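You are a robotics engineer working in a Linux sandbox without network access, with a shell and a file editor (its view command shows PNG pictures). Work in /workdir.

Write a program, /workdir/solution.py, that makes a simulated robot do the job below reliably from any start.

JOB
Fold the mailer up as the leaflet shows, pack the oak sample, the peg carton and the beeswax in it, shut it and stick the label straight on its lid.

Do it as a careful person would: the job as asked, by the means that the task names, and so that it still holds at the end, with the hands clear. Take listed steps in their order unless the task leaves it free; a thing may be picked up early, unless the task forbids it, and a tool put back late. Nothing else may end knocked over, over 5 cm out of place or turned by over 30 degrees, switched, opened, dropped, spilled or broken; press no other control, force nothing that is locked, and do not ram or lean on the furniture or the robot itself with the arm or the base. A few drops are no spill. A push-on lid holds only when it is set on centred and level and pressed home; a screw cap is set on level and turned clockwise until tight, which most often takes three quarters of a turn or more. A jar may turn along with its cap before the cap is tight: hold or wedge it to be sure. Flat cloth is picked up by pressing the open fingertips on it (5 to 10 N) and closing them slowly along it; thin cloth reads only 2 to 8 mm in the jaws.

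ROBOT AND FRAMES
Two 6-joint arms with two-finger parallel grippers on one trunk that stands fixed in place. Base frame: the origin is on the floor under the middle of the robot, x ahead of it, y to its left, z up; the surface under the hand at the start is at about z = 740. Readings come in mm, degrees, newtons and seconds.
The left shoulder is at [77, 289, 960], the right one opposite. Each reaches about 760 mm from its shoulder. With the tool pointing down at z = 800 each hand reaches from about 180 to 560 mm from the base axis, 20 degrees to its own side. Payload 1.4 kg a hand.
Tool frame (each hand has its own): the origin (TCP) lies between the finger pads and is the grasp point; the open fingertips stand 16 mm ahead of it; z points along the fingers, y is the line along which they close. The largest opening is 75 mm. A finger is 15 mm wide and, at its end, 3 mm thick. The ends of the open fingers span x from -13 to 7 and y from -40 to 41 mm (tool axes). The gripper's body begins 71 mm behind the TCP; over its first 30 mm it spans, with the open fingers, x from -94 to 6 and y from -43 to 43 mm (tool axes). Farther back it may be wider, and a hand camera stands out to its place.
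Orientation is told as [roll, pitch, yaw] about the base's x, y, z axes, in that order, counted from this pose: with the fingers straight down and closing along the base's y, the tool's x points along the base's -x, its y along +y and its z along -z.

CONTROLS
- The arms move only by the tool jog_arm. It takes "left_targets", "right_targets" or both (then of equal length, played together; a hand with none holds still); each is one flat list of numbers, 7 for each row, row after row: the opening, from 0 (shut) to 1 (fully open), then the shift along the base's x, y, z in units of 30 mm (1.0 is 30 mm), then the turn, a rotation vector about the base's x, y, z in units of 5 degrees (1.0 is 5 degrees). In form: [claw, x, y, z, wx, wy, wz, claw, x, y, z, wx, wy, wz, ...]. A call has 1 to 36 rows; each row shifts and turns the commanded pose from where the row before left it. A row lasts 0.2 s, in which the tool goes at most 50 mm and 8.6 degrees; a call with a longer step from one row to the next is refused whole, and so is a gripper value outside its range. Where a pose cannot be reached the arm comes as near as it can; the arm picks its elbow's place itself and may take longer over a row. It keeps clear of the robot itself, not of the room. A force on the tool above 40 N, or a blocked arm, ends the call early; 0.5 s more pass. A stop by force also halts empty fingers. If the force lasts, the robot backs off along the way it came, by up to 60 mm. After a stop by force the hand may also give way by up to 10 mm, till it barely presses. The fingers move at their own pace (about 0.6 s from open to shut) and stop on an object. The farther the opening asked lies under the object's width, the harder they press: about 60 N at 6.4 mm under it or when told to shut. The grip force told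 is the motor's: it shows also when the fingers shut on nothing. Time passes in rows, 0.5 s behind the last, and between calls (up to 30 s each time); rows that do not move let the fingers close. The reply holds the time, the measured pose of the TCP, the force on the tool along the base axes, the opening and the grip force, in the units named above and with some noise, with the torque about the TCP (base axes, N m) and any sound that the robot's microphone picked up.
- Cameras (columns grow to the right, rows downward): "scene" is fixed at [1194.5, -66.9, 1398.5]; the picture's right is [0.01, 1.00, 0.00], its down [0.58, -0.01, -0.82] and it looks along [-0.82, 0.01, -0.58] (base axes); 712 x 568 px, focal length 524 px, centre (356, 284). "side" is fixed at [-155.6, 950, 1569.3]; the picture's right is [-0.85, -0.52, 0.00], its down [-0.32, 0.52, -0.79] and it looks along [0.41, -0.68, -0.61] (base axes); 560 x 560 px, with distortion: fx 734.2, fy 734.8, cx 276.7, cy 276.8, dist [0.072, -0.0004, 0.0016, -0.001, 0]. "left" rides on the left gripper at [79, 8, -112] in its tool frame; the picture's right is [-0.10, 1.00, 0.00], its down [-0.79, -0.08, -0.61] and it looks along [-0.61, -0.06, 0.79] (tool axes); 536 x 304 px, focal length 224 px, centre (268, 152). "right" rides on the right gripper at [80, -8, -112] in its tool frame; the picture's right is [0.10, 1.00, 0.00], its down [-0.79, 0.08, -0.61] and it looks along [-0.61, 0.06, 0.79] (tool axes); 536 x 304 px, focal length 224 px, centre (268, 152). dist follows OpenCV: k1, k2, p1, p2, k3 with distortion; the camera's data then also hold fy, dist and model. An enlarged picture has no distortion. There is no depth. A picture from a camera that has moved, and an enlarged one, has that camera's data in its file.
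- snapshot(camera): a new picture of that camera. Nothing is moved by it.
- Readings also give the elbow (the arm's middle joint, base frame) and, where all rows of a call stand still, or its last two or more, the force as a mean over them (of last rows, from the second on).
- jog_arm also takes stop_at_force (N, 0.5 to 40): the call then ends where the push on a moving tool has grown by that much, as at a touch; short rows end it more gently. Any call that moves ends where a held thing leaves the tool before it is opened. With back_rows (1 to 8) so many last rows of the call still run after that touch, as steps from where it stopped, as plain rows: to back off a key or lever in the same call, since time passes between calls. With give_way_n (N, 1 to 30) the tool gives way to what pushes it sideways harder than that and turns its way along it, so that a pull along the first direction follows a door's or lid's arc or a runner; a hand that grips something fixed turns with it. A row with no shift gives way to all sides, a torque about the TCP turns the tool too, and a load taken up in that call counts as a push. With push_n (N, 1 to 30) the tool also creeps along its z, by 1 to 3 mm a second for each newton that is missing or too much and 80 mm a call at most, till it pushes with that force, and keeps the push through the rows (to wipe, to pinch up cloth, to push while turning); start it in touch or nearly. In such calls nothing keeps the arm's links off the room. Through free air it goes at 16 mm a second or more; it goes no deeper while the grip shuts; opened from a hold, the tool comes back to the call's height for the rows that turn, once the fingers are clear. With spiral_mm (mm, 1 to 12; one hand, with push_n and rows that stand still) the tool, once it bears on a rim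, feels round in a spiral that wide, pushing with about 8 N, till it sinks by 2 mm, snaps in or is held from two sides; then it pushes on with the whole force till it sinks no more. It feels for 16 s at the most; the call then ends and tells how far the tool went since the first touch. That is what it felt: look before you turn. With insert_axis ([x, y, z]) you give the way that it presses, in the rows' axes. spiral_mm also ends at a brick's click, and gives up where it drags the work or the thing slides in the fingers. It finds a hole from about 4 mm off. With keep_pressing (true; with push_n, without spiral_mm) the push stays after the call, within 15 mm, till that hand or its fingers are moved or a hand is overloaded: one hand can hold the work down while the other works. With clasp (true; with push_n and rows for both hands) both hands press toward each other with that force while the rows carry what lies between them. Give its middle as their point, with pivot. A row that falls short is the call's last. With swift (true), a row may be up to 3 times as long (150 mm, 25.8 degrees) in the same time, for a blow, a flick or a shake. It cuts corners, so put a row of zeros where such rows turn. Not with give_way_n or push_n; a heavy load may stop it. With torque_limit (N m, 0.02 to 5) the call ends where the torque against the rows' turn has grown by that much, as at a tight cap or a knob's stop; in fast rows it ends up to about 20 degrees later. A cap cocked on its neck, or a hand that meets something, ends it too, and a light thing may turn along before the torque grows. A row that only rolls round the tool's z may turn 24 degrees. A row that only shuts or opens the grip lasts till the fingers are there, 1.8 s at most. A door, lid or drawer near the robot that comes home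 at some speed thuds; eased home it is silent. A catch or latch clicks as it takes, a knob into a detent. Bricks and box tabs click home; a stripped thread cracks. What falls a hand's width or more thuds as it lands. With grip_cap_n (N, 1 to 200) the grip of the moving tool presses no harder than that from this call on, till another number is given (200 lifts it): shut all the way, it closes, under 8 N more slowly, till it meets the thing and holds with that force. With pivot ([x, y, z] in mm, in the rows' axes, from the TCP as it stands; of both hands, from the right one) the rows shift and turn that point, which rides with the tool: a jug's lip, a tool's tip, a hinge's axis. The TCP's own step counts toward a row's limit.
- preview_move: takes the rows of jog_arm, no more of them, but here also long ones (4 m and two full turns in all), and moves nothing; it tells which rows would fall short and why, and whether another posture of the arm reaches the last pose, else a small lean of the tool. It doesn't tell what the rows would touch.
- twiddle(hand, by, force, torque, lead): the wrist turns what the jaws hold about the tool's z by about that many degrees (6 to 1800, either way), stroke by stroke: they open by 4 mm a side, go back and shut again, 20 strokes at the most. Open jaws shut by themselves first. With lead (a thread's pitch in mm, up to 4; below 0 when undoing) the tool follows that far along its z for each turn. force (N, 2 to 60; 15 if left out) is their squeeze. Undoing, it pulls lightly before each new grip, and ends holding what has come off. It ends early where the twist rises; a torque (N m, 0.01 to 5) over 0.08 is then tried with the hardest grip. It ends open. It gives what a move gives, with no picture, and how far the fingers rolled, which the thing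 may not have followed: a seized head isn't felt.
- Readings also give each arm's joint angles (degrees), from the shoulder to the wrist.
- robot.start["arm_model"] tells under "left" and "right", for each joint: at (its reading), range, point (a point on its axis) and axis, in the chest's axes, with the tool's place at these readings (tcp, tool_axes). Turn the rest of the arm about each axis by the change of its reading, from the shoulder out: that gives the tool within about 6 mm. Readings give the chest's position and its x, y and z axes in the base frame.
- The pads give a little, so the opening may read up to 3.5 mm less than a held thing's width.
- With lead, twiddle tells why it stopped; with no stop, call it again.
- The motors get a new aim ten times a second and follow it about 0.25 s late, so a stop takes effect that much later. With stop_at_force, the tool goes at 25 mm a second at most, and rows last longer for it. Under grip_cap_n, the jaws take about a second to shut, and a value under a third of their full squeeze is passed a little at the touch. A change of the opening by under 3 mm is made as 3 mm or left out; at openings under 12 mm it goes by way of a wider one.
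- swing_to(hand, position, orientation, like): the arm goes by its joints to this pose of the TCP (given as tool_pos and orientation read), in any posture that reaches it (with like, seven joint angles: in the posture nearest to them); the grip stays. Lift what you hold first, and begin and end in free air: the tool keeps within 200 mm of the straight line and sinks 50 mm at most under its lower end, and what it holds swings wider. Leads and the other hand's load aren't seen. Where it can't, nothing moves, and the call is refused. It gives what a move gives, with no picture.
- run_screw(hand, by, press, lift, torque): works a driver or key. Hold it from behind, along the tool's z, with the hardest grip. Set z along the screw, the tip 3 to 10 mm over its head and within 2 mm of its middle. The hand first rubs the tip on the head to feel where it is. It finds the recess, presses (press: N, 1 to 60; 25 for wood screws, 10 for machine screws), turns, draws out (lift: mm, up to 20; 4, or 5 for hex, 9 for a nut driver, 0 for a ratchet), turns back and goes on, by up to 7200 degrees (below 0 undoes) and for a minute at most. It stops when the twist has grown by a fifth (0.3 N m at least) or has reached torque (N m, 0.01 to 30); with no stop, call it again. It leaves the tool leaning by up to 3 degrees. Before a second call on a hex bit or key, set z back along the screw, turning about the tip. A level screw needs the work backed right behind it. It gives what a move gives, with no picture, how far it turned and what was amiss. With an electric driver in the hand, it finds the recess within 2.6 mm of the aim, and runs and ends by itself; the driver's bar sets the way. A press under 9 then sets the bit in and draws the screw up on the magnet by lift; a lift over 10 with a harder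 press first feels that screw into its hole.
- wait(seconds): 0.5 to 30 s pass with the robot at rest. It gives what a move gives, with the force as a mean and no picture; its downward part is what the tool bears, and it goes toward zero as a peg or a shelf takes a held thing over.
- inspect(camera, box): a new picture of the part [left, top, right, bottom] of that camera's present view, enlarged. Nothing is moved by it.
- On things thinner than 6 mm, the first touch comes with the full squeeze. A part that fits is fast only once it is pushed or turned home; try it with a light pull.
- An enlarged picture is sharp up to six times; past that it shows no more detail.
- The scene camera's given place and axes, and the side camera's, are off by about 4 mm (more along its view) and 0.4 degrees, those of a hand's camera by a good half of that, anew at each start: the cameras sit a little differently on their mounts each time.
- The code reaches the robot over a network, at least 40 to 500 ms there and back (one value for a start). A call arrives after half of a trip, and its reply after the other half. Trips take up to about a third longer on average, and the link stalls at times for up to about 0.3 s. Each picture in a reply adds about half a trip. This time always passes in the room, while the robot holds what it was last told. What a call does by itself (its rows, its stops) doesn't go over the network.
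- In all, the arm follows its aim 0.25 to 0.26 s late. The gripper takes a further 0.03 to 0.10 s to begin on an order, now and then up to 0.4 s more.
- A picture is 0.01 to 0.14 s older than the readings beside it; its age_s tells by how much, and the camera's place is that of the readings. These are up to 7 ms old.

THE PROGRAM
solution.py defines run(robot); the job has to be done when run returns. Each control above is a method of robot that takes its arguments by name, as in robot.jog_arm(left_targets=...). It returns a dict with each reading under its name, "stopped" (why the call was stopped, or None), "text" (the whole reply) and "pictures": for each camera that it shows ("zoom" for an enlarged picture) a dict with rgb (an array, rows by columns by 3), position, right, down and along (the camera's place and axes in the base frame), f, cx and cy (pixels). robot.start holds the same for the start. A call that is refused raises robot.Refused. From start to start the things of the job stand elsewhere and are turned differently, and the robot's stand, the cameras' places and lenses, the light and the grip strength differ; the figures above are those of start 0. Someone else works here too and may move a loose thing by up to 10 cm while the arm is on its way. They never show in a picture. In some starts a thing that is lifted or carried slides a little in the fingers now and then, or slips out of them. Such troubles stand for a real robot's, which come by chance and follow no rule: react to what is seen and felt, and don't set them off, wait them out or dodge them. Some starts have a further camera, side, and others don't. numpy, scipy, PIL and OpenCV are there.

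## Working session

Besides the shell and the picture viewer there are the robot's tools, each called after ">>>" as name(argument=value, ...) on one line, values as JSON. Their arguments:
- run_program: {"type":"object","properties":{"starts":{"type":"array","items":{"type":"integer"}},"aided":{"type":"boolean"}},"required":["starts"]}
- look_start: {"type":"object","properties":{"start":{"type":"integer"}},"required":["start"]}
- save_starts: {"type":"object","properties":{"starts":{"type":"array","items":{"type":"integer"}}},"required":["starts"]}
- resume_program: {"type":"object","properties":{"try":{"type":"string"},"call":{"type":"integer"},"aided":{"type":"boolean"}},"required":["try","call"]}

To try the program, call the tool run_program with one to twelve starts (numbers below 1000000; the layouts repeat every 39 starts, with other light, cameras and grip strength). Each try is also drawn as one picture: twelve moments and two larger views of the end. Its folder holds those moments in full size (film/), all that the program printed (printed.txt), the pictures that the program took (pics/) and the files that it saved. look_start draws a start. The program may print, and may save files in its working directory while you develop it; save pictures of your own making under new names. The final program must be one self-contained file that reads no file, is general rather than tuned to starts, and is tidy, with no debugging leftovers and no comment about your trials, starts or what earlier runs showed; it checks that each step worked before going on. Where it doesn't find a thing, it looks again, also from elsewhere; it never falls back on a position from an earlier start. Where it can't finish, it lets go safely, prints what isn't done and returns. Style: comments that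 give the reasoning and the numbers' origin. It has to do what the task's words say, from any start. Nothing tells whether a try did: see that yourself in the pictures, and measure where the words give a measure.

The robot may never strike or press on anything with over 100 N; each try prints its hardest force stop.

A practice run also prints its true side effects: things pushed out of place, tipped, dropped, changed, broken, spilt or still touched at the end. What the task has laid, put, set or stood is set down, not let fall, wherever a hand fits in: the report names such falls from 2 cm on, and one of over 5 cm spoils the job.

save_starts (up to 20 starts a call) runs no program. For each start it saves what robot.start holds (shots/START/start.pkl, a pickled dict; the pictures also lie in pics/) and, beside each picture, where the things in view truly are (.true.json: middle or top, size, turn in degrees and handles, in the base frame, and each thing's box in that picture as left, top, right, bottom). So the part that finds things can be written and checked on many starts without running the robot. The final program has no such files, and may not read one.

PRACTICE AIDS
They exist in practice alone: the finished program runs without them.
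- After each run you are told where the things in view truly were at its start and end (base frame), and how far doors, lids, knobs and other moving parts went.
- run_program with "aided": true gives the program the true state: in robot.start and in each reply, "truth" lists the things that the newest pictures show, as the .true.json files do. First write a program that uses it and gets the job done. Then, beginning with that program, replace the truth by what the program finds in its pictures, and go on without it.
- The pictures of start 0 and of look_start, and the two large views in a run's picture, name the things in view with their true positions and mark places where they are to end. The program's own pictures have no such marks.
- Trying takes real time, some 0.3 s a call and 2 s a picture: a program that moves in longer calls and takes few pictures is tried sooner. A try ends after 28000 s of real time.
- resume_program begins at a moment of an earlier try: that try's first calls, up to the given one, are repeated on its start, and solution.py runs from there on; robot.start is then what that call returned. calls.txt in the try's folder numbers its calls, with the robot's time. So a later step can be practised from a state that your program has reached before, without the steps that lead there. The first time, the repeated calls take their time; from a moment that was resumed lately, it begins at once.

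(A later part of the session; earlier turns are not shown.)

```bash
cd /workdir; cat src/e_work.py src/i_push.py src/k_shut.py
```

```text
# ---------------------------------------------------------------- folding

def hinge(crease, angle):
    _, at, axis, _ = PANELS[crease]
    return spin(axis, angle, at)


def steps(first, last, size=14):
    return np.linspace(first, last, int(abs(last - first) / size) + 2)


def blend(x, knots, *rows):
    """Each row's value at x, of values told at the knots."""
    return [np.interp(x, knots, row) for row in rows]


def raised_to(hand, z):
    return hand.moved(shift(z=max(z - apply(hand.tool, hand.at)[2], 0)))


OTHER = {"left": "right", "right": "left"}
NOTHING = np.zeros(3)
# A right fit finds 35 to 80 % of the edges (the arms hide the rest), a wrong one under 15 %.
FITS = 0.27
PARKED = aim((200, -10, 100), 0, (20, 0), OPEN)


class Worker(Rig):
    """Moves about the mailer. All are told in its frame, as for the right hand; the left mirrors them."""

    def require(self, holds, complaint):
        if not holds:
            raise Hindered(complaint)

    def placed(self, hand, aims):
        return [(a.mirrored() if hand == "left" else a).moved(self.world.floor()) for a in aims]

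    def own(self, hand):
        """The hand's last aim, as the moves tell it."""
        last = self.arms[hand].aim.moved(inverse(self.world.floor()))
        return last.mirrored() if hand == "left" else last

    def lag(self, hand):
        """How far the hand is from its last aim, as the moves tell it."""
        arm = self.arms[hand]
        lag = self.world.floor()[:3, :3].T @ (apply(arm.tool(), arm.aim.at) - apply(arm.aim.tool, arm.aim.at))
        return lag * (-SIDE[hand], 1, 1)

    def angle(self, crease):
        return self.world.angles()[crease]

    def panel(self, hand, name, changed=()):
        """A panel's frame as the hand's moves tell it, with some creases at other angles than now."""
        angles = {crease.replace(hand, "right") if hand in crease else crease.replace("right", "left"): angle
                  for crease, angle in self.world.angles().items()}
        return panel_frames(np.eye(4), {**angles, **dict(changed)})[name]

    def move(self, hand, *aims, **options):
        self.go(**options, **{hand: self.placed(hand, aims)})

    def press(self, hand, *aims, speed=50, rest=0, **options):
        return self.play({hand: self.placed(hand, aims)}, speed, rest, **options)

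    def insist(self, hand, path, lacking=NOTHING, speed=45):
        """Follows a path under a load that is only roughly known. What the hand lacks at the end is added to the
        command, up to 15 mm, and returned."""
        arm = self.arms[hand]
        for _ in range(3):
            self.play({hand: [one.moved(shift(*lacking)) for one in path]}, speed, 1)
            path = path[-1:]
            miss = apply(path[0].tool, path[0].at) - apply(arm.tool(), path[0].at)
            if np.linalg.norm(miss) < 3:
                break
            lacking = np.clip(lacking + 0.8 * miss, -15, 15)
        return lacking

    def route(self, hand, goal, height):
        """A way through the air with the fingertips at least so high. It follows the joints, which keeps them in range."""
        arm = self.arms[hand]
        ends = [raised_to(end, TABLE + height) for end in (arm.aim.but(force=NOTHING), goal)]
        first, last = postures(hand, np.array([end.tool for end in ends]))[0]
        path = ends[:1]
        for share in np.linspace(0, 1, int(np.abs(last - first).max() / 25) + 2)[1:-1]:
            path.append(Aim(arm.chain.forward(first + (last - first) * share)[0], goal.width))
            tool = path[-1].tool
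            tool[2, 3] = ends[0].toward(ends[1], share).tool[2, 3]
            while off_body(hand_points(tool[None], OPEN)[0]).min() < 20:
                tool[0, 3] += 8
        return path + [ends[1], goal]

    def travel(self, hand, goal, height, **options):
        self.go(**{hand: self.route(hand, goal, height)}, **options)

    def park(self, *hands):
        paths = {}
        for hand in hands:
            now, (goal,) = self.arms[hand].aim.but(force=NOTHING), self.placed(hand, [PARKED])
            change = between(now.tool, goal.tool)
            if np.linalg.norm(change[3:]) > 110:
                paths[hand] = self.route(hand, goal, 105)
            elif np.abs(change).max() > 4 or now.width < OPEN:
                paths[hand] = [raised_to(now, TABLE + 105), goal]
        if paths:
            self.go(**paths)
        for hand in hands:
            if self.arms[hand].adrift:
                self.anchor(hand)

    def survey(self, ranges=(), slid=3, cameras=HANDS):
        """Looks how the mailer lies. `ranges` tell between which angles the creases that were worked on may be,
        or, for several creases together, list their angles."""
        self.reckon([self.view(name) for name in cameras], dict(ranges), slid)

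    def reckon(self, views, ranges, slid):
        world, tries = self.world, []
        before = world.x.copy(), world.P.copy()
        creases = [([world.index(key)], steps(*span, 2.5)[:, None]) if isinstance(key, str) else
                   ([world.index(crease) for crease in key], span) for key, span in ranges.items()]
        for reach in sorted({slid, max(slid, 25), 60, 120}):
            world.x, world.P = before[0].copy(), before[1].copy()
            for view in views:
                world.place(view)
            world.search(views, [([index], world.x[index] + np.linspace(-span, span, 15 if reach < 40 else 29)[:, None])
                                 for index, span in zip(world.at["mailer"], (reach, reach, min(reach / 2, 40))) if reach > 5] + creases)
            for index, _ in creases:
                world.reset(index, world.x[index], 4)
            world.loosen(min(reach, 20), min(reach, 20) / 3)
            good, sought = world.fit(views)
            tries.append((good / max(sought, 60), world.x, world.P))
            if tries[-1][0] > FITS:
                break
        share, x, P = max(tries, key=lambda tried: tried[0])
        world.x, world.P = (x, P) if share > FITS / 2 else before
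        self.require(share > FITS / 2, "the mailer does not look as it should")
        self.require(abs(flat((x - before[0])[world.at["mailer"]])) < slid + 30, "the mailer has been moved")

    def holds(self, hand):
        return self.arms[hand].aim.force.any()

    def hold(self, hand, spot, camera, lean, width=0, force=22):
        """Presses the mailer on the table with the fingertips."""
        down = touch((*spot, CARD), -Z, camera, lean, width)
        self.move(hand, down.moved(shift(z=105)), down.moved(shift(z=6)))
        self.press(hand, down, down.but(force=-force * Z), speed=70)

    def let_go(self, hand):
        self.press(hand, self.own(hand).but(force=NOTHING), speed=100)
        self.park(hand)

    def pinch(self, hand, around, grip, thickness=CARD):
        around = around.but(34, NOTHING)
        self.move(hand, around.moved(shift(0, -20, 70)), around, within=2)
        self.press(hand, around.but(0), rest=9, grip_cap_n=grip); self.show("pinched", hand)
        self.require(0.8 < self.arms[hand].width < thickness + 3, "the card is not in the jaws")

    def unpinch(self, hand):
        loose = self.own(hand).but(force=NOTHING)
        self.press(hand, loose, speed=100)
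        self.press(hand, loose.but(30), rest=2, grip_cap_n=200)
        tip = apply(loose.tool, (0, 0, 16))
        away = max(np.degrees(np.arcsin(-loose.tool[1, 2])), 0)
        self.move(hand, loose.but(30).moved(shift(0, -30, 40) @ spin(X, away, tip)))
        self.park(hand)


# ---------------------------------------------------------------- bringing the mailer to where it can be worked on
# A lie is the mailer's x, y and yaw. In the plans for pushes, places and turns are complex numbers.

# Where the blank's friction acts and its radius of gyration, from the area of its panels.
FRICTION_MIDDLE, FRICTION_RADIUS = 50j, 165.0
LIE_SCALE = np.array([1, 1, np.radians(FRICTION_RADIUS)])
# Edges of the right half that a fingertip can push on, with their inward normals.
PUSH_SITES = [(236, -1), (207 + 54j, -1j), (207 - 54j, 1j), (45 - 127.5j, 1j), (144 - 86j, -1),
              (144 + 86j, -1), (141 + 197j, -1), (131 + 117.5j, -0.47 - 0.88j), (77 + 268j, -1), (40 + 305j, -1j)]
PUSHES = np.array([(site, normal, normal * heading(slant), travel)
                   for site, normal in PUSH_SITES + [(-np.conj(site), -np.conj(normal)) for site, normal in PUSH_SITES]
                   for slant in (-18, 0, 18) for travel in (10, 18, 28, 40, 54, 70, 88, 108)])
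RUN_UP = 19.0


def lying(lie):
    return shift(lie[0], lie[1], TABLE) @ spin(Z, lie[2])


def pushed(site, force, travel):
    """The blank's shift and turn, in its own frame, while a fingertip that sticks at `site` travels so far."""
    rate = (np.conj(site - FRICTION_MIDDLE) * force).imag / FRICTION_RADIUS ** 2 + 1e-9
    turn = np.exp(1j * rate * travel / np.abs(force + 1j * rate * (site - FRICTION_MIDDLE)))
    return (force - 1j * rate * FRICTION_MIDDLE) * (turn - 1) / (1j * rate), turn


def apart(place, turn, lie):
    """About how far the blank's points are from where they would be in a lie."""
    return np.hypot(np.abs(place - flat(lie) + (turn - heading(lie[2])) * FRICTION_MIDDLE),
                    FRICTION_RADIUS * np.angle(turn / heading(lie[2])))


class Pusher(Carrier):
    def lie(self):
        return self.world.x[self.world.at["mailer"]]

    def short_of(self, goal):
        change = goal - self.lie()
        return np.r_[change[:2], (change[2] + 180) % 360 - 180]

    def reach(self, hand, places):
        """By how many mm an upright hand's places on the table are within its reach and clear of the crossbar."""
        distance = np.abs(places - flat(self.arms[hand].chain.points[0]))
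        return np.min([505 - distance, distance - 215, places.real - 232, SIDE[hand] * places.imag + 90], 0)

    def next_push(self, goal):
        """How near to the goal the best series of pushes in a beam search gets, and its first push. A push counts
        as 8 mm, which is about what its outcome is off."""
        site, normal, force, travel = PUSHES.T
        for_blank, for_hand = self.room.plan(8, 12), self.room.plan(32, 65)
        outline = flat(EDGE_POINT[EDGE_CUT][::7])
        place, turn = flat(self.lie()[None]), heading(self.lie()[2:])
        # What is too near already may stay so, but get no nearer.
        least = min(for_blank(place + turn * outline).min() - 1, 0)
        first, best = None, (np.inf, np.inf, None)
        for depth in range(7):
            p, r = place[:, None], turn[:, None]
            lies = [(p + r * step, r * spun) for step, spun in (pushed(site, force, travel.real * k) for k in (0.5, 1))]
            tips = np.array([p + r * (site - RUN_UP * normal)] + [p2 + r2 * (site - 7 * normal) for p2, r2 in lies])
            fine = (np.max([self.reach(hand, tips).min(0) for hand in HANDS], 0) > 0) & (for_hand(tips).min(0) > 0)
            parent, action = np.nonzero(fine & (np.abs(lies[1][0].real - 360) < 105))
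            fine = np.min([for_blank(p2[parent, action, None] + r2[parent, action, None] * outline).min(1)
                           for p2, r2 in lies], 0) >= least
            parent, action = parent[fine], action[fine]
            if len(parent) == 0:
                break
            place, turn = (part[parent, action] for part in lies[1])
            left = apart(place, turn, goal)
            # Of series that end alike, the one whose first push gains most is the least hurt by a surprise.
            first = np.c_[action, left] if first is None else first[parent]
            cost = np.maximum(left, 8) + 0.12 * first[:, 1] + 8 * depth
            order = np.argsort(cost)
            if cost[order[0]] < best[0]:
                best = cost[order[0]], left[order[0]], PUSHES[int(first[order[0], 0])]
            if left[order[0]] < 8:
                break
            cells = np.round(np.c_[place.real, place.imag, np.angle(turn) * FRICTION_RADIUS][order] / 14)
            kept = order[np.sort(np.unique(cells, axis=0, return_index=True)[1])[:120]]
            place, turn, first = place[kept], turn[kept], first[kept]
        return best[1:]

    def stroke_along(self, tips, z, lean, down, lie):
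        """Draws the shut fingertips along places at the height z, pressing `down`, and looks whether the lie is reached."""
        hand = max(HANDS, key=lambda hand: self.reach(hand, tips).min())
        # The camera points outward, as far as the wrist turns.
        camera = SIDE[hand] * max(90, SIDE[hand] * bearing(tips.mean() - flat(self.arms[hand].chain.points[0])) + 80)
        ways = np.gradient(tips) / np.abs(np.gradient(tips))
        path = [touch(solid(tip, z), -Z, camera, solid(lean, 0), 0, solid(2.5 * way, -down)) for tip, way in zip(tips, ways)]
        start, end = path[0].but(force=NOTHING), path[-1].but(force=NOTHING).moved(shift(*solid(-6 * ways[-1], 4)))
        self.stand_by(OTHER[hand])
        self.travel(hand, start.moved(shift(z=5)), 95, within=2.5)
        self.push(50, 1, **{hand: [start.but(force=-(down + 1) * Z)]})
        self.push(60, 1, **{hand: path[1:]})
        self.go(**{hand: [end, end.moved(shift(z=110))]}); self.say(f'stroke {hand} {z} {tips[0]:.0f} -> {lie}')
        self.world.reset(self.world.at["mailer"], lie, (3, 3, 1))
        self.survey((), 12 + abs(tips[-1] - tips[0]) / 3, (hand, "scene"))

    def push_blank(self, goal):
        left, push = self.next_push(goal)
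        if left > 25 and self.lie()[0] > 375:
            return self.draw_nearer()
        self.require(push is not None, "no edge of the blank can be pushed")
        (site, normal, force, travel), place, turn = push, flat(self.lie()), heading(self.lie()[2])
        step, spun = pushed(site, force, np.linspace(0, travel.real, 5))
        # The 4 degrees of lean keep the fingertip from riding up on the card.
        self.stroke_along(place + turn * np.r_[site - RUN_UP * normal, step + spun * (site - 7 * normal)], TABLE, 4 * turn * normal, 2,
                          solid(place + turn * step[-1], bearing(turn * spun[-1])))

    def draw_nearer(self):
        """For a blank whose far edges are out of reach: fingertips pressed on it take it along, if only by jerks."""
        spots = flat(self.lie()) + heading(self.lie()[2]) * np.array([128, -128, 70, -70, 93j, -93j])
        tips = max((spot - np.linspace(0, 90, 4) for spot in spots), key=lambda tips: max(self.reach(hand, tips).min() for hand in HANDS))
        self.stroke_along(tips, TABLE + CARD, -6, 5, self.lie() - (70, 0, 0))


# ---------------------------------------------------------------- shutting

WING_CREASE, LID_CREASE, TUCK_CREASE = 81.7, 128.0, 243.0
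BESIDE = aim((215, 0, 200), 0, (40, -14), OPEN)


def in_plane(frame, point, slant, width, at=(0, 0, 10)):
    """The jaws round a panel, coming from its right side and by `slant` degrees from its far end."""
    return aim(NOTHING, 0, (90 - slant, 0), width, at=at).moved(frame @ shift(*point) @ spin(X, -90))


class Shutter(Folder):
    def steady(self, hand):
        """Presses the box on the table by the front end of a side wall, leaning out of the lid's way."""
        if self.holds(hand):
            return
        if self.holds(OTHER[hand]):
            self.let_go(OTHER[hand])
        self.park(*HANDS)
        self.survey()
        self.hold_side(hand, aim((93, -18, 73), -127, (23, -25)), (-5, 0, -20))

    def look_at_lid(self, hand, ranges):
        self.move(hand, BESIDE)
        self.survey(ranges, 3, (hand, "scene"))

    def raise_lid(self, hand, last=18):
        def pulling(angle, force):
            frame = self.panel(hand, "tuck", {"lid": angle})
            return aim(apply(frame, (10, 305, 0)), -105, (14, -39), 0, force * frame[:3, 2], (7, 0, -2))

        self.steady(OTHER[hand])
        rest = self.angle("lid")
        near = pulling(rest, 0).moved(shift(y=10, z=6))
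        self.move(hand, near.moved(shift(120)), near)
        self.press(hand, *[pulling(a, 1.2) for a in steps(rest, last, 10)], speed=70, rest=1); self.show("raised", hand)
        self.press(hand, *[pulling(a, 0) for a in steps(last, -12)], pulling(-12, 0).moved(shift(120)), speed=120)
        self.world.expect("lid", 2, 5)
        self.look_at_lid(hand, {"lid": (-35, 30)})

    def fold_wing(self, hand):
        name = hand + " wing"

        def pinching(angle, lid, width=0):
            frame = self.panel(hand, "right wing", {"lid": lid, "right wing": angle})
            return in_plane(frame, (WING_CREASE + 42, LID_CREASE + 68, CARD / 2), 42, width)

        self.steady(OTHER[hand])
        lid = self.angle("lid")
        around = pinching(self.angle(name), lid, 40)
        self.move(hand, around.drawn_back(60), around, within=2)
        self.press(hand, around.but(0), rest=5, grip_cap_n=200); self.show("pinched", hand)
        self.require(0.8 < self.arms[hand].width < 6, "the card is not in the jaws")
        low = min(lid, 0)
        self.press(hand, *[pinching(a, low) for a in steps(0, 105, 10)], speed=80, rest=1); self.show("twisted", hand)
        self.press(hand, *[pinching(a, low) for a in steps(105, 53, 10)], speed=120)
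        self.press(hand, pinching(53, low, 36), rest=2)
        self.move(hand, pinching(53, low, 36).drawn_back(55), pinching(15, low, 36).drawn_back(75))
        self.world.expect(name, 53, 5)
        self.look_at_lid(hand, {"lid": (-35, 30), name: (0, 80)})

        def squeezing(angle, force):
            # The front fingertip goes round the crease at 42 mm; the rear finger backs the lid.
            front, rear = CARD / 2 + 42 * sin(angle) - CARD / 2 * cos(angle), np.interp(angle, (90, 130), (-6, 0))
            frame = self.panel(hand, "lid", {"lid": np.interp(angle, (60, 90), (lid, min(lid, 0)))})
            jaws = in_plane(frame, (WING_CREASE + 42 * cos(angle) + 5, LID_CREASE + 68, CARD / 2 + (front + rear) / 2), 30,
                            front - rear + 3 * (angle < 175) - 4 * (angle >= 175), (0, 0, 16))
            return jaws.but(force=(-force * sin(angle), 0, -force / 2))

        lid, rest = self.angle("lid"), self.angle(name)
        near = squeezing(max(rest, 50), 0).moved(shift(12))
        self.move(hand, near.drawn_back(60), near, within=2)
        self.press(hand, *[squeezing(a, np.interp(a, (50, 110), (0.5, 3))) for a in steps(max(rest, 50), 120, 10)], speed=50); self.show("120", hand)
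        self.press(hand, *[squeezing(a, 3) for a in steps(120, 170, 10)[1:]], speed=40); self.show("170", hand)
        self.press(hand, squeezing(180, 0).but(0), rest=4); self.show("flat", hand)
        self.press(hand, *[squeezing(a, 0) for a in steps(160, 75, 15)], speed=70); self.show("let", hand)
        self.move(hand, squeezing(75, 0).drawn_back(60))
        self.world.expect(name, 93, 5)
        self.look_at_lid(hand, {"lid": (-35, 30), name: (30, 110)})

    def crease_tuck(self, hand):
        def pinching(lid, tuck, width=0):
            frame = self.panel(hand, "tuck", {"lid": lid, "tuck": tuck})
            return in_plane(frame, (38, TUCK_CREASE + 44, CARD / 2), 68, width)

        self.steady(OTHER[hand])
        # Up there the wrist must lean toward the robot by 15 degrees; the closing jaws bend the flap by what is lacking.
        lacking = max(15 - self.angle("lid"), 0)
        lid, first = self.angle("lid") - 0.38 * lacking, 1.38 * lacking
        around = pinching(lid, first, 44)
        self.move(hand, around.drawn_back(40).moved(shift(70)), around.drawn_back(40), around, within=2)
        self.press(hand, around.but(0), rest=5, grip_cap_n=200); self.show("pinched", hand)
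        self.require(0.8 < self.arms[hand].width < 6, "the card is not in the jaws")
        self.press(hand, *[pinching(np.interp(a, (first, 116), (lid, -44)), a) for a in steps(first, 116, 8)], speed=70, rest=1); self.show("creased", hand)
        self.press(hand, *[pinching(np.interp(a, (58, 116), (-15, -44)), a) for a in steps(116, 58, 10)], speed=100); self.show("back", hand)
        self.require(self.arms[hand].width > 0.8, "the flap has slipped from the jaws")
        self.press(hand, pinching(-15, 58, 36), rest=2)
        self.move(hand, pinching(-15, 58, 36).drawn_back(45), pinching(-15, 58, 36).drawn_back(45).moved(shift(90)))
        self.world.expect("lid", -8, 5)
        self.world.expect("tuck", 55, 2)
        self.look_at_lid(hand, {"lid": (-40, 20)})

    def shut(self, hand):
        self.steady(OTHER[hand])
        lid, rest = self.angle("lid"), self.angle("tuck")

        def force(lid, tuck):
            """What the front fingertip must put on the flap to turn both creases (some 150 and 190 N mm)."""
            across = np.clip(3.5 * (tuck - rest), 0, 190) / 38
            along = (150 - across * (115 * cos(tuck) + 38)) / (115 * sin(tuck))
            return self.panel(hand, "tuck", {"lid": lid, "tuck": tuck})[:3, :3] @ (0, along, across)

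        def pushing(lid, tuck, lean, width):
            frame = self.panel(hand, "tuck", {"lid": lid, "tuck": tuck})
            return against("tuck", frame, (20, TUCK_CREASE + 38), 0, (22, -lean), width, 1).but(force=force(lid, tuck))

        def astride(lid, tuck):
            """The fingertips on both sides of the ridge: their distance sets the flap's angle."""
            frames = [self.panel(hand, name, {"lid": lid, "tuck": tuck}) for name in ("tuck", "lid")]
            front, rear = apply(frames[0], (25, TUCK_CREASE + 38, 1)), apply(frames[1], (25, TUCK_CREASE - 30, -2))
            span = rear - front
            return aim((front + rear) / 2, 0, (22, -np.degrees(np.arctan2(span[2], span[1]))), np.linalg.norm(span),
                       force(lid, tuck), (7, 0, 16.3))

        def pressing(lid, lean, force, width=OPEN):
            frame = self.panel(hand, "lid", {"lid": lid})
            return aim(apply(frame, (25, TUCK_CREASE - 30, 1)), 0, (22, -lean), width, force * frame[:3, 2], (7, -width / 2, 16.3))

        near = pushing(lid, rest - 14, 22, OPEN).but(force=NOTHING)
        self.move(hand, near.moved(shift(100, 0, 45)), near.moved(shift(z=35)), near, within=2)
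        knots, lids = (min(rest + 5, 79), 80, 97), np.maximum(lid, (-90, 20, 42))
        path = [pushing(np.interp(a, knots, lids), a, *blend(a, knots, (22, 18, 12), (75, 75, 50))) for a in steps(knots[0], 97, 3)]
        lacking = self.insist(hand, self.placed(hand, path)); self.show("lid 42", hand)
        # The flap's end clears the front wall if it is folded by 108 degrees when the lid is at 57.
        for path in ([astride(max(np.interp(a, (100, 118), (43, 47)), lid), a) for a in steps(100, 118, 4)],
                     [astride(a, 118) for a in steps(max(47, lid), 56, 4)], [astride(a, 117) for a in steps(56, 66, 4)]):
            lacking = self.insist(hand, self.placed(hand, path), lacking); self.show("folded", hand)
        self.press(hand, pressing(66, 45, 3, 40), pressing(67, 25, 3, 60), pressing(68, 6, 3), speed=60, rest=1); self.show("opened", hand)
        self.press(hand, *[pressing(a, 6, np.interp(a, (66, 90), (3, 7))) for a in steps(70, 91, 6)], speed=40, rest=1); self.show("down", hand)
        self.press(hand, pressing(91, 6, 14), speed=40, rest=1); self.show("home", hand)
        self.press(hand, pressing(90, 6, 0), pressing(90, 6, 0).moved(shift(z=30)), speed=60, rest=1); self.show("off", hand)
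        self.world.expect("lid", 88, 2)
        self.world.expect("tuck", 90, 2)
        self.look_at_lid(hand, {"lid": (40, 92)})
        self.let_go(OTHER[hand])

    def lid_steps(self):
        lid = {"lid": (-45, 40)}
        return [self.bend("raise the lid", partial(self.raise_lid, "right"), "lid", -14, lid),
                *(self.bend(f"fold the {hand} wing", partial(self.fold_wing, hand), f"{hand} wing", 80, {**lid, f"{hand} wing": (0, 110)})
                  for hand in ("right", "left")),
                self.bend("crease the tuck flap", partial(self.crease_tuck, "left"), "tuck", 35, {**lid, ("tuck",): np.array([[0], [15], [55]])}),
                self.bend("shut the lid", partial(self.shut, "left"), "lid", 85, {"lid": (-30, 92), "tuck": (30, 125)})]
```

```bash
cd /workdir; cat src/n_job.py src/y_dev.py src/c_world.py
```

```text
# ---------------------------------------------------------------- the job

def area(points):
    """The part of the table's grid that points cover."""
    covered = np.zeros(TABLE_GRID.shape, np.uint8)
    covered[cells(flat(points))] = 1
    return cv2.morphologyEx(covered, cv2.MORPH_CLOSE, np.ones((8, 8))) > 0


class Packer(Labeller):
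    def cost(self, parts, lie):
        return sum(shortfall(self.scripts[part].margins(self.world, self.room, *lie)).sum() for part in parts)

    def best_lie(self, *parts):
        """Where the mailer has to lie for these parts of the job, and how short of room the arms still are there."""
        def cost(lie):
            return self.cost(parts, lie) + 1e-6 * np.sum(((lie - (390, 5, -90)) * (3, 1, 4)) ** 2)

        tried = sorted((np.array([x, y, yaw]) for x in (340, 370, 400) for y in range(-150, 151, 50) for yaw in (-125, -110, -95, -80)), key=cost)
        found = min((minimize(cost, lie, method="Nelder-Mead", options=dict(
            initial_simplex=lie + np.r_[np.zeros((1, 3)), np.diag([15, 25, 6])], xatol=1, fatol=0.02, maxfev=60))
            for lie in tried[:3]), key=lambda result: result.fun)
        return found.x, found.fun

    def choose_lies(self):
        both, cost = self.best_lie("ears", "box")
        self.lies = {"ears": both, "box": both, "lid": self.best_lie("lid")[0]}
        if cost > 0.6:
            (ears, first), (box, second) = self.best_lie("ears"), self.best_lie("box")
            if first + second < cost - 0.3:
                self.lies.update(ears=ears, box=box)
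        self.say('lies', self.lies, cost)

    def busy_area(self):
        """Where the blank will be pushed along, and where card and hands will come down to the goods' height."""
        parts = [apply(lying(self.lie() + share * self.short_of(self.lies["ears"])), EDGE_POINT) for share in np.linspace(0.3, 1, 8)]
        for part, lie in self.lies.items():
            script = self.scripts[part]
            points = apply(shift(*lie[:2]) @ spin(Z, lie[2]), np.vstack([script.hands, script.card]))
            parts.append(points[points[:, 2] < TABLE + 32])
        # Beside the box, the hand needs room to take a good.
        return Plan(area(np.vstack(parts + [solid(grid(flat(self.lies["lid"]) + 45, 155, 175, 10), 0).reshape(-1, 3)])))

    def clear_table(self):
        busy = self.busy_area()

        def room_of(good):
            return busy.distance[good.beyond(TABLE_GRID, good.place, good.yaw) < 0].min()

        for good in sorted(self.room.goods, key=room_of):
            if room_of(good) < 22:
                self.carry(good, *self.depots(good, busy), 25)

    def settle(self, part):
        """Brings the mailer to where this part of the job can be done, unless it lies well enough."""
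        goal = self.lies[part]
        for tries in range(18):
            off, cost = np.linalg.norm(self.short_of(goal) * LIE_SCALE), self.cost([part], self.lie())
            if off < 8 + tries or off < 40 and cost < (1.25 + tries / 20) * self.cost([part], goal) + 0.2:
                return self.park(*HANDS)
            (self.drag if max(self.world.angles().values()) > 80 else self.push_blank)(goal)
        raise Hindered("the mailer could not be brought within reach")

    def packed(self, good):
        return np.all(np.abs(apply(inverse(self.world.floor()), solid(good.place, TABLE))[:2]) < (65, 38))

    def pile(self, good):
        """How high the box's floor and the other goods in it reach."""
        return CARD + sum(other.size[2] for other in self.room.goods if other is not good and self.packed(other))

    def find_again(self, good):
        """Looks for a good that has left the jaws, first in the box if that stands. In the box's shade the oak's hue
        is lost, but the first good is all that is not blue there."""
        if self.locked("left"):
            base = self.pile(good)
            looks = good.looks if base > CARD else looks_unlike_card
            inside = Thing(good.name, good.size, good.corner, looks, 0.42, base)
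            inside.place = flat(self.lie())
            self.travel("left", self.placed("left", [aim((25, 0, 105 + base), 0, (14, 0), OPEN)])[0], 105)
            if self.spot(inside, self.toned([self.view("left")]), 50) and self.packed(inside):
                good.place, good.yaw, good.base = inside.place, inside.yaw, base
                return
        good.base = 0
        self.search_for(good)

    def pack(self, good):
        """The fingers only fit in the middle of the box, so the goods are stacked there."""
        self.park(*HANDS)
        self.survey()
        floor = self.world.floor()
        self.carry(good, [floor @ shift(z=self.pile(good)) @ spin(Z, 180)], [0], 97, -210 * floor[:3, 0])
        self.find_again(good)

    def recover(self, ranges):
        """Sets down what is carried, lets go of all, draws the hands back and looks at everything afresh."""
        good = self.carrying
        self.withdraw()
        for cameras in (HANDS, HANDS + tuple(self.fixed)):
            with suppress(Hindered):
                self.survey(ranges, 12, cameras)
                break
        else:
            if self.angle("back") < 20:
                self.stand_by(*HANDS)
                self.find_blank([self.view(name) for name in HANDS + tuple(self.fixed)])
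        if good:
            self.find_again(good)

    def withdraw(self):
        good, self.carrying = self.carrying, None
        for arm in self.arms.values():
            arm.restart()
        if good and self.arms["left"].width > good.size[1] - 6:
            held = self.arms["left"].aim
            with suppress(Hindered):
                self.push(50, 2, stop_at_force=12, left=[held.moved(shift(z=TABLE + 4 - apply(held.tool, held.at)[2]))])
            self.arms["left"].restart()
        for hand, arm in self.arms.items():
            loose = arm.aim.but(min(max(arm.width + 8, 30), OPEN))
            with suppress(Hindered):
                self.push(rest=3, grip_cap_n=200, **{hand: [loose]})
                if loose.tool[2, 3] < TABLE + 90 or loose.tool[2, 2] > -0.8:
                    self.go(speed=90, **{hand: [loose.drawn_back(60)]})
        within_reach = np.abs(self.short_of((390, 0, -90)) / (80, 200, 40)).max() < 1
        for hand, arm in self.arms.items():
            with suppress(Hindered, self.robot.Refused):
                (self.park if within_reach else self.stand_by)(hand)
                if arm.adrift:
                    self.anchor(hand)

    def attempt(self, what, action, done=None, ranges=(), tries=4):
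        """Tries a step till it has gone through and, where there is a test for that, is done."""
        for _ in range(tries):
            try:
                action()
                if done is None or done():
                    return
                self.say('NOT DONE', what)
            except (Hindered, self.robot.Refused) as trouble:
                self.say('TROUBLE', what, trouble)
            self.recover(ranges)
            if done and done():
                return
        raise Hindered(f"could not {what}")

    def fold(self, part, step):
        def action():
            if not any(map(self.holds, HANDS)):
                self.settle(part)
            step.action()

        self.attempt(step.what, action, step.done, step.ranges)

    def pack_surely(self, index):
        good = self.room.goods[index]
        self.attempt(f"pack the {good.name}", partial(self.pack, good), partial(self.packed, good))

    def prepare(self):
        self.explore()
        self.choose_lies()

    def stick_label(self):
        self.attempt("take the label", self.take_label)
        # Off the feeder the label has only one try; what of it has got on the lid is still pressed down.
        with suppress(Hindered):
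            self.attempt("lay the label", self.lay_label, tries=1)
        self.attempt("press the label on", self.wipe_label)
        self.check_label()

    def agenda(self):
        """What is to be done, in order."""
        self.scripts = rehearse(self)
        return [("look round", self.prepare),
                ("make room", partial(self.attempt, "make room", self.clear_table)),
                *((step.what, partial(self.fold, "ears", step)) for step in self.ear_steps()),
                *((step.what, partial(self.fold, "box", step)) for step in self.box_steps()),
                ("bring the box", partial(self.attempt, "bring the box", partial(self.settle, "lid"))),
                *((f"pack the {good.name}", partial(self.pack_surely, k)) for k, good in enumerate(the_goods())),
                *((step.what, partial(self.fold, "lid", step)) for step in self.lid_steps()),
                ("stick the label", self.stick_label)]


import resource, pickle, os, copy, time, traceback, glob, re
np.set_printoptions(precision=1, suppress=True, linewidth=200)
FAKE = os.environ.get('V'); NUMBER = int(FAKE or re.findall(r'start(\d+)', os.getcwd())[-1])
class Stub:
    def __init__(s, robot, start): s.robot, s.start = robot, start
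    def __getattr__(s, k): return getattr(s.robot, k)
def freeze(o):
    if isinstance(o, (Room, Plan, Thing)): return ('#', type(o).__name__, freeze(o.__dict__))
    if callable(o): return ('#', 'fn', o.__name__)
    return {k: freeze(v) for k, v in o.items()} if isinstance(o, dict) else [freeze(v) for v in o] if isinstance(o, list) else o
def thaw(o):
    if isinstance(o, tuple) and o[:1] == ('#',):
        if o[1] == 'fn': return globals()[o[2]]
        r = object.__new__(globals()[o[1]]); r.__dict__.update(thaw(o[2])); return r
    return {k: thaw(v) for k, v in o.items()} if isinstance(o, dict) else [thaw(v) for v in o] if isinstance(o, list) else o
TOP = globals().get('Packer', Folder)
class Dev(TOP):
    def __init__(s, robot):
        s.n = 0; s.tr = {}; s.fits = []; s.out = open('log.txt', 'a'); s.clock = 0; s.done = None; s.fresh = []; c = None; now = robot.start
        if now['clock'] > 1:
            f = min(glob.glob(f'/workdir/ckpt/{NUMBER}_*.pkl'), key=lambda f: (round(abs(float(f[:-4].split('_')[-1]) - now['clock']), 1), -os.path.getmtime(f)))
            c = pickle.load(open(f, 'rb')); robot = Stub(robot, c.get('start') or pickle.load(open(f'/workdir/ckpt/start{NUMBER}.pkl', 'rb'))); s.say('resumed', f, now['clock'])
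        s.upd(robot.start); s.cams = {k: View(v) for k, v in robot.start['pictures'].items() if k not in HANDS}
        super().__init__(robot)
        if c:
            s.__dict__.update(thaw(c['dev'])); s.world.__dict__.update(c['world'])
            for h, a in s.arms.items():
                a.__dict__.update(c[h]); a.aim = Aim(**c[h + 'aim']); a.read(now)
        fit = s.world.fit
        def logged(views, *a, **o):
            w = s.world; g = fit(views, *a, **o)
            if s.done: s.say(f'   look {s.n} {g[0]}/{g[1]}', w.x[w.at['mailer']], ' '.join(f'{s.short(k)}={a:.0f}' for k, a in w.angles().items() if abs(a) > 1.5), '|', s.state())
            return g
        s.world.fit = logged
    def reckon(s, views, ranges, slid):
        vs = []
        for v in views:
            v = copy.copy(v); v.rgb = v.rgb.clip(0, 255).astype(np.uint8); v.tones = None; vs.append(v.__dict__)
        w = s.world; rec = dict(n=s.n, views=vs, x0=w.x.copy(), P0=w.P.copy(), seen=dict(w.last_seen_at), ranges=ranges, slid=slid, mounts=w.mounts, truth={k: s.tr[k] for k in s.fresh}, old=dict(s.tr))
        try: super().reckon(views, ranges, slid)
        finally: s.dump(dict(rec, x=w.x.copy()))
    def checkpoint(s, name):
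        s.done = name
        if FAKE: return
        s.call('wait', seconds=0.5)
        f = f'/workdir/ckpt/start{NUMBER}.pkl'
        if not os.path.exists(f): pickle.dump(s.robot.start, open(f, 'wb'))
        c = dict( dev=freeze({k: v for k, v in s.__dict__.items() if k in ('n', 'tr', 'done') + KEEP}), world={k: v for k, v in s.world.__dict__.items() if k not in ('chains', 'fit')})
        for h, a in s.arms.items(): c[h] = {k: v for k, v in a.__dict__.items() if k not in ('world', 'chain', 'aim')}; c[h + 'aim'] = a.aim.__dict__
        pickle.dump(c, open(f'/workdir/ckpt/{NUMBER}_{name.replace(" ", "-")}_{s.clock}.pkl', 'wb')); s.say(f'== {name} done at call {s.n} t={s.clock:.0f}')
    def upd(s, r):
        for t in r.get('truth', []): s.tr[t['name']] = t
        if 'truth' in r: s.fresh = [t['name'] for t in r['truth']]
        s.clock = r.get('clock', s.clock)
        if 'left_grip_force' in r: s.last = r
    def call(s, tool, **a):
        r = super().call(tool, **a); s.n += 1; s.upd(r)
        if tool in ('jog_arm', 'swing_to', 'wait'):
            extra = [l for l in r['text'].split('\n') if not any(l.startswith(k) for k in ('clock', 'left_', 'right_', 'chest', 'left joints allow', 'right joints allow', 'stops so far'))]
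            extra += [(k, v) for k, v in r.items() if k not in s.robot.start and k != 'truth' and not k.startswith(HANDS)]
            if extra: s.say('  ', s.n, extra)
        return r
    def say(s, *a): print(*a, file=s.out, flush=True)
    def short(s, k): return ''.join(w[0] for w in k.split()) if ' ' in k else k[:2]
    def now(s, k, default=0): return s.tr.get('mailer ' + k, {}).get('now', default)
    def zoom(s, name, P, half):
        v = s.cams[name]; p = v.project(P); h = half * v.f[0] / v.depth(P)
        return s.call('inspect', camera=name, box=[int(p[0] - h), int(p[1] - h), int(p[0] + h), int(p[1] + h)])
    def peek(s, half=200):
        for n in s.cams: s.zoom(n, s.world.floor()[:3, 3] + (0, 0, 50), half)
    def state(s):
        m = s.tr.get('mailer')
        return ("M=%.0f,%.0f,%.0f,%.0f,%.0f " % (*m['centre'], m['yaw'], m['tilt']) if 'mailer' in s.fresh else '') + ' '.join(s.short(n[7:]) + f"={s.tr[n]['now']:.0f}" for n in s.fresh if abs(s.tr[n].get('now', 0)) >= 1.5)
    def show(s, tag, *hs):
        B = inverse(s.world.floor()); out = f"{s.n} t={s.clock:.0f} {tag}:"
        for h in hs:
            a = s.arms[h]; p = apply(B @ a.tool(), a.aim.at)
            out += f" {h[0]} {np.round(p).astype(int)} err{np.round(p - apply(B @ a.aim.tool, a.aim.at)).astype(int)} w{a.width:.1f} g{s.last[h + '_grip_force']:.0f} F{np.round(B[:3, :3] @ a.force).astype(int)}"
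        s.say(out, s.state())
    def seen(s, th, score, place, yaw):
        t = s.tr.get(th.name); e = ''
        if t: e = 'err %.1f %.1f %.1f z=%.0f tilt=%.0f%s' % ((place - flat(t['centre'])).real, (place - flat(t['centre'])).imag, 0 if th.corner else (yaw - t['yaw'] + 90) % 180 - 90, t['centre'][2], t['tilt'], '' if th.name in s.fresh else ' old')
        s.say(f'   seen {s.n} {th.name} {score:.2f} {place:.0f} {yaw:.0f}', e)
    def dump(s, fit):
        with open('fits.pkl', 'ab') as f: pickle.dump(fit, f)
    def save(s):
        pickle.dump(dict(start={k: v for k, v in s.robot.start.items() if k != 'pictures'}), open('log.pkl', 'wb'))
KEEP = ('room', 'lies', 'clicks', 'curled')
def run(robot):
    t0 = time.time(); d = Dev(robot); todo = stages(d); names = [n for n, _ in todo]
    try:
        for name, step in todo[names.index(d.done) + 1 if d.done else 0:]:
            step(); d.checkpoint(name)
    except Exception as e: d.say('FAILED', name, traceback.format_exc() if not isinstance(e, Hindered) else e)
    d.say('END', d.n, d.clock, 'cpu', round(time.process_time()), 'wall', round(time.time() - t0), 'MB', resource.getrusage(0).ru_maxrss // 1000)
    d.save()


# ---------------------------------------------------------------- what is known

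class World:
    """A Kalman filter over the errors of both arms, the fixed cameras, the mailer's place and its creases."""

    def __init__(self, start):
        self.chains = {hand: Chain(start, hand) for hand in HANDS}
        spread = {"mailer": [30, 30, 10], "creases": [0.2] * len(CREASES)}
        for hand in HANDS:
            spread[hand, "joints"] = [1, 1.5, 1.5, 3, 3, 3]
            spread[hand, "base"] = [10, 10, 8, 0.7, 0.7, 0.7]
            spread[hand, "tool"] = [1, 1, 1]
            spread[hand, "sag"] = [0.15, 0.15, 0.2]
            spread[hand, "play"] = [0.04, 0.03, 0.03, 0.07, 0.07, 0.07]
            spread[hand, "drift"] = DRIFT
        for camera in ("scene", "side"):
            spread[camera] = [5, 5, 5, 0.4, 0.4, 0.4]
        ends = np.cumsum([len(s) for s in spread.values()])
        self.at = {key: np.arange(end - len(s), end) for (key, s), end in zip(spread.items(), ends)}
        self.x = np.zeros(ends[-1])
        self.P = np.diag(np.concatenate(list(spread.values())) ** 2.0)
        for hand in HANDS:
            self.x[self.at[hand, "sag"]] = (0.28, 0.1, 0.42)
            self.x[self.at[hand, "play"]] = (-0.14, -0.02, 0, -0.03, -0.04, -0.08)
        self.mounts = {hand: nominal_mount(hand) for hand in HANDS}
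        self.last_seen_at = {hand: self.chains[hand].at for hand in HANDS}

    def floor(self):
        x, y, yaw = self.x[self.at["mailer"]]
        return shift(x, y, TABLE) @ spin(Z, yaw)

    def angles(self):
        return dict(zip(CREASES, self.x[self.at["creases"]]))

    def frames(self):
        return panel_frames(self.floor(), self.angles())

    def reset(self, index, values, spread):
        self.x[index] = values
        self.P[index, :] = self.P[:, index] = 0
        self.P[index, index] = np.square(spread)

    def index(self, crease):
        return self.at["creases"][CREASES.index(crease)]

    def expect(self, crease, angle, spread):
        self.reset([self.index(crease)], angle, spread)

    def loosen(self, mm, degrees):
        """The mailer may have slid by about that much."""
        index = self.at["mailer"]
        self.P[index, index] += np.square([mm, mm, degrees])

    def sag(self, hand, q):
        """What each of the three pitch joints bears: the reach of the next joint's middle, in units of 250 mm."""
        tool, points, axes = self.chains[hand].forward(q)
        middles = np.array([points[3], (points[3] + points[5]) / 2, (points[5] + tool[:3, 3]) / 2])
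        return np.cross(middles - points[1:4], -Z) @ axes[1] / (250, 250, 100)

    def correction(self, hand, q, way):
        """The pose that carries the tool from where it is read to where it is."""
        chain, x, at = self.chains[hand], self.x, self.at
        error = x[at[hand, "joints"]] + x[at[hand, "drift"]] + x[at[hand, "play"]] * way
        error[1:4] += x[at[hand, "sag"]] * self.sag(hand, q)
        return (nudge(x[at[hand, "base"]], chain.points[0]) @ chain.forward(q + error)[0]
                @ shift(*x[at[hand, "tool"]]) @ inverse(chain.forward(q)[0]))

    def place(self, view):
        """Sets the view's camera; returns a point and how the camera moves about it with each unknown."""
        A = np.zeros((6, len(self.x)))
        if view.name not in HANDS:
            about = view.told[:3, 3]
            view.camera = nudge(self.x[self.at[view.name]], about) @ view.told
            A[:, self.at[view.name]] = np.eye(6)
            return about, A
        hand, chain = view.name, self.chains[view.name]
        tool = self.correction(hand, view.q, view.way) @ view.told @ inverse(nominal_mount(hand))
        view.camera = tool @ self.mounts[hand]
        J = chain.jacobian(view.q)
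        A[:, self.at[hand, "joints"]] = A[:, self.at[hand, "drift"]] = J
        A[:, self.at[hand, "sag"]] = J[:, 1:4] * self.sag(hand, view.q)
        A[:, self.at[hand, "play"]] = J * view.way
        A[:, self.at[hand, "base"]] = np.eye(6)
        A[:3, self.at[hand, "base"][3:]] = np.radians(np.cross(np.eye(3), tool[:3, 3] - chain.points[0])).T
        A[:3, self.at[hand, "tool"]] = tool[:3, :3]
        return tool[:3, 3], A

    def wander(self, hand, q):
        """The part of an arm's error that no model holds fades as the arm leaves the place where it was seen."""
        kept = 0.8 * np.exp(-np.linalg.norm(q - self.last_seen_at[hand]) / 60)
        index = self.at[hand, "drift"]
        self.x[index] *= kept
        self.P[index, :] *= kept
        self.P[:, index] *= kept
        self.P[index, index] += (1 - kept ** 2) * np.square(DRIFT)
        self.last_seen_at[hand] = q

    def misses(self, view, reach):
        """How far the view's edges lie from where they are expected, and how the unknowns move them."""
        about, A = self.place(view)
        frames = self.frames()
        edges = Edges(view, frames, view.hidden)
        if len(edges.points) == 0:
            return edges, np.zeros((0, len(self.x))), np.zeros(0), np.zeros(0, bool)
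        misses, found = edges.search(view, reach)
        points, across = edges.points, edges.across
        J = -np.hstack([across, np.radians(np.cross(points - about, across))]) @ A
        J[:, self.at["mailer"]] = np.c_[across[:, :2], np.radians(np.cross(points - frames["floor"][:3, 3], across)[:, 2])]
        for k, name in enumerate(CREASES):
            _, at, axis, _ = PANELS[name]
            rides = np.array([name in lineage(panel) for panel in PANELS])[edges.panel]
            moment = np.radians(np.cross(points - apply(frames[name], at), across)) @ frames[name][:3, :3] @ axis
            J[:, self.at["creases"][k]] = moment * rides
        return edges, J, misses, found

    def search(self, views, choices):
        """Tries the values of each group of unknowns in turn, and keeps those whose silhouette covers most card.
        Scores are in square millimetres; each degree or millimetre off the expected value costs 4."""
        votes = [card_votes(view) * (2 * view.depth(self.floor()[:3, 3]) / view.f[0]) ** 2 for view in views]
        expected = self.x.copy()

        def score(index, values):
            self.x[index] = values
            frames = self.frames()
            for view in views:
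                self.place(view)
            return (sum(np.sum(vote * silhouette(view, frames, vote.shape)) for view, vote in zip(views, votes))
                    - 4 * np.abs(values - expected[index]).max())

        for index, rows in choices * min(len(choices), 3):
            self.x[index] = max([self.x[index], *rows], key=partial(score, index))

    def fit(self, views, reaches=(12, 8, 5, 3, 2, 2)):
        """Moves the unknowns till the blank's edges lie on those in the views. Returns the share that does."""
        for view in views:
            if view.name in HANDS:
                self.wander(view.name, view.q)
        before, prior = self.x.copy(), np.linalg.inv(self.P)
        for reach in reaches:
            parts = [self.misses(view, reach) for view in views]
            J, misses, found = (np.concatenate([part[k] for part in parts]) for k in (1, 2, 3))
            step, information = robust_step(J[found], misses[found], reach / 3, prior, self.x - before)
            self.x = self.x + step
        self.P = np.linalg.inv(information)
        for view in views:
            self.place(view)
        good = found & (np.abs(misses - J @ step) < 1.2)
        return good.sum(), len(good)


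DRIFT = [0.08, 0.1, 0.1, 0.2, 0.2, 0.2]
```

```bash
cd /workdir; cat L.sh; ./L.sh 070 118 283 400 210 | awk '!(/look/ && p==$2) {print} {p=$2}' | head -70
```

```text
#!/bin/bash
# L.sh RUN START FROM TO [width]: log lines between two calls
awk -v a=$3 -v b=$4 '{n=($1=="look"||$1=="seen")?$2:$1; if (n ~ /^[0-9]+$/) c=n+0; if (c>=a && c<=b) print}' /workdir/runs/$1_start$2/log.txt | sed -E 's/ +/ /g; s/\[ /[/g; s/\.0([],])/\1/g; s/ (lfe|rfe|lbe|rbe)=(9[0-5]|8[89])//g' | grep -v "^ [0-9]* \[(.stops so far" | cut -c1-${5:-210}
285 t=482 pinched: r [87 109 44] err[-2 3 -1] w2.0 g57 F[3 -3 0] M=387,64,742,-96,0 row=19 low=19
286 t=485 back 32: r [88 -9 0] err[-1 3 0] w2.0 g57 F[-3 4 3] M=387,64,741,-97,0 row=19 bw=32 low=19
 look 288 235/416 [386.3 67.1 -96.8] fr=50 ba=32 ro=20 lo=20 | M=387,64,741,-97,0 row=19 bw=32 low=19
290 t=493 pinched: l [-89 77 64] err[0 2 1] w2.0 g56 F[-1 -4 1] M=388,63,741,-97,0 row=19 low=19 bw=32
296 t=505 back 63: l [-90 18 -1] err[-1 0 -1] w2.0 g58 F[1 5 4] M=388,63,742,-97,0 low=19 bw=62 row=19
 look 298 185/309 [385.6 67.9 -96.7] fr=50 ba=62 ro=20 lo=20 | M=388,63,742,-97,0 low=19 bw=62 row=19
300 t=512 bent: r [67 180 65] err[-1 2 2] w0.0 g42 F[-1 1 3] l [-88 20 0] err[-1 1 0] w2.0 g57 F[0 3 5] M=389,61,741,-95,0 low=19 li=-64 bw=62
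 look 304 220/372 [387.1 65.6 -95.3] fr=50 ba=64 li=-35 ro=20 lo=20 | M=389,61,741,-95,0 low=19 bw=62 row=19
306 t=525 pinched: r [90 40 61] err[1 -1 -2] w2.1 g57 F[-3 3 3] M=389,61,741,-95,0 low=19 row=19 bw=62
312 t=537 back 94: r [91 28 -3] err[2 -1 -3] w2.1 g57 F[-3 4 6] M=389,61,742,-96,0 row=19 bw=92 fw=49
 look 314 159/287 [386.9 64.4 -95.6] fr=50 ba=93 li=-35 ro=20 lo=20 | M=389,61,742,-96,0 row=19 bw=92 fw=49
317 t=544 landed: l [-86 36 65] err[1 -1 -2] w67.9 g0 F[-1 0 17] M=389,61,741,-96,0 row=19 low=19 bw=92
321 t=552 alone: l [-86 36 65] err[1 -1 -2] w67.8 g0 F[-1 -1 18] M=389,61,741,-96,0 low=19 bw=92 li=-33
 look 323 227/353 [386.9 66.1 -95.6] fr=49 ba=93 li=-33 ro=20 lo=20 | M=389,61,741,-96,0 low=19 bw=92 li=-33
329 t=564 pinched: r [87 -56 67] err[-1 1 2] w3.4 g4 F[-1 1 0] M=389,61,741,-96,0 low=19 row=19 fw=49
330 t=566 front: r [90 -5 43] err[2 7 -1] w2.9 g3 F[6 -7 2] M=389,61,741,-96,0 row=19 low=19 fw=89
331 t=568 up: r [91 -8 27] err[3 4 -12] w3.1 g4 F[0 3 8] M=389,61,741,-96,0 row=19 low=19 fw=84
332 t=570 both: l [-80 9 66] err[7 6 -1] w67.8 g0 F[0 5 18] M=386,60,741,-97,0 rfe=87 row=19 lfe=97 low=19
336 t=578 alone: l [-79 10 66] err[7 7 0] w67.8 g0 F[-2 3 19] M=386,60,741,-97,0 lfe=98 low=19 bw=85 fw=91
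337 t=579 closed: l [-79 9 66] err[7 6 -1] w62.6 g0 F[-1 2 19] M=386,60,741,-97,0 lfe=98 low=19 bw=88 fw=92
338 t=580 spread: l [-79 12 67] err[8 9 0] w70.4 g0 F[-1 4 19] M=386,60,741,-97,0 lbe=96 lfe=99 low=19 bw=82 fw=91
 look 340 204/371 [383.5 65.1 -96.9] fr=92 ba=84 li=-33 ro=20 lo=20 | M=386,60,741,-97,0 lbe=96 lfe=99 low=19 bw=82 fw=91
341 t=583 spread: l [-78 12 66] err[9 9 0] w70.1 g0 F[-3 1 18] M=386,60,741,-97,0 lbe=105 lfe=102 low=19 bw=82 fw=92
 look 343 187/366 [382.8 65.8 -96.6] fr=92 ba=85 li=-34 ro=20 lo=20 | M=386,60,741,-97,0 lbe=105 lfe=102 low=19 bw=82 fw=92
344 t=585 spread: l [-77 11 66] err[10 8 -1] w70.1 g0 F[-1 8 18] M=386,60,741,-97,0 lbe=106 lfe=103 low=19 bw=83 fw=91
 look 346 192/361 [382. 65.9 -96.5] fr=92 ba=85 li=-33 ro=20 lo=20 | M=386,60,741,-97,0 lbe=106 lfe=103 low=19 bw=83 fw=91
347 t=588 spread: l [-76 10 66] err[11 7 0] w70.1 g0 F[-1 11 17] M=386,60,741,-97,0 lbe=108 lfe=105 low=19 bw=83 fw=90
 look 349 189/380 [381.6 66. -96.5] fr=91 ba=85 li=-34 ro=20 lo=20 | M=386,60,742,-97,0 lbe=108 lfe=105 low=19 bw=82 fw=90
352 t=598 upright: r [91 -10 131] err[-4 2 1] w74.9 g0 F[5 -4 0] M=373,88,742,-89,0 lfe=138 riw=7 rwt=8 low=18 fw=33 row=73
TROUBLE raise the walls and roll the right side the fingertips have slipped off the wall
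 look 359 32/570 [379.7 87.4 -89.4] fr=51 ba=23 li=-35 ro=59 lo=20 | M=361,161,760,-99,19 lfe=72 low=18 fw=46 bw=42
 look 363 66/1334 [364.8 82.4 -93.5] fr=58 ba=18 li=-31 ro=42 rt=43 ri=43 lo=20 | M=361,161,760,-99,19 lfe=72 low=18 fw=46 bw=42
366 t=630 pinched: l [-90 83 59] err[-1 -1 -1] w2.0 g57 F[1 -1 2] M=360,161,760,-99,19 low=18 bw=42 lfe=72 li=-29 fw=46
369 t=636 dragged: l [9 131 59] err[-5 -5 -3] w2.0 g57 F[-2 -5 1] M=394,56,761,-98,20 low=18 bw=42 lfe=73 li=-29 fw=46
 look 376 72/545 [394.7 78.1 -99.6] fr=75 ba=24 li=-31 ro=41 lo=20 | M=399,70,762,-98,21 lfe=73 low=18 row=34
382 t=660 pinched: l [-94 85 63] err[-6 1 3] w2.0 g57 F[-2 1 1] M=401,81,762,-100,20 low=17 bw=40 row=36 lfe=73
383 t=664 back 63: l [-95 16 0] err[-7 -2 0] w2.0 g57 F[-1 0 8] M=397,82,742,-100,0 low=17 lfe=73 bw=58 row=36
 look 385 85/305 [388.4 77.5 -97.3] fr=74 ba=62 li=-31 ro=41 lo=20 | M=397,82,742,-101,0 low=17 lfe=73 bw=58 row=36
389 t=674 pinched: r [85 44 65] err[-3 0 2] w2.1 g56 F[-2 2 0] M=397,82,742,-100,0 rbe=87 row=36 low=17 lfe=73 bw=58
395 t=686 back 94: r [86 29 -1] err[-3 0 -1] w2.0 g57 F[-3 1 6] M=397,81,743,-100,1 rbe=87 row=34 bw=91 low=17
 look 397 107/381 [393. 85.6 -100.6] fr=74 ba=91 li=-31 ro=38 rt=2 ri=2 lo=20 | M=397,81,743,-100,1 rbe=87 row=34 bw=91 low=17
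```

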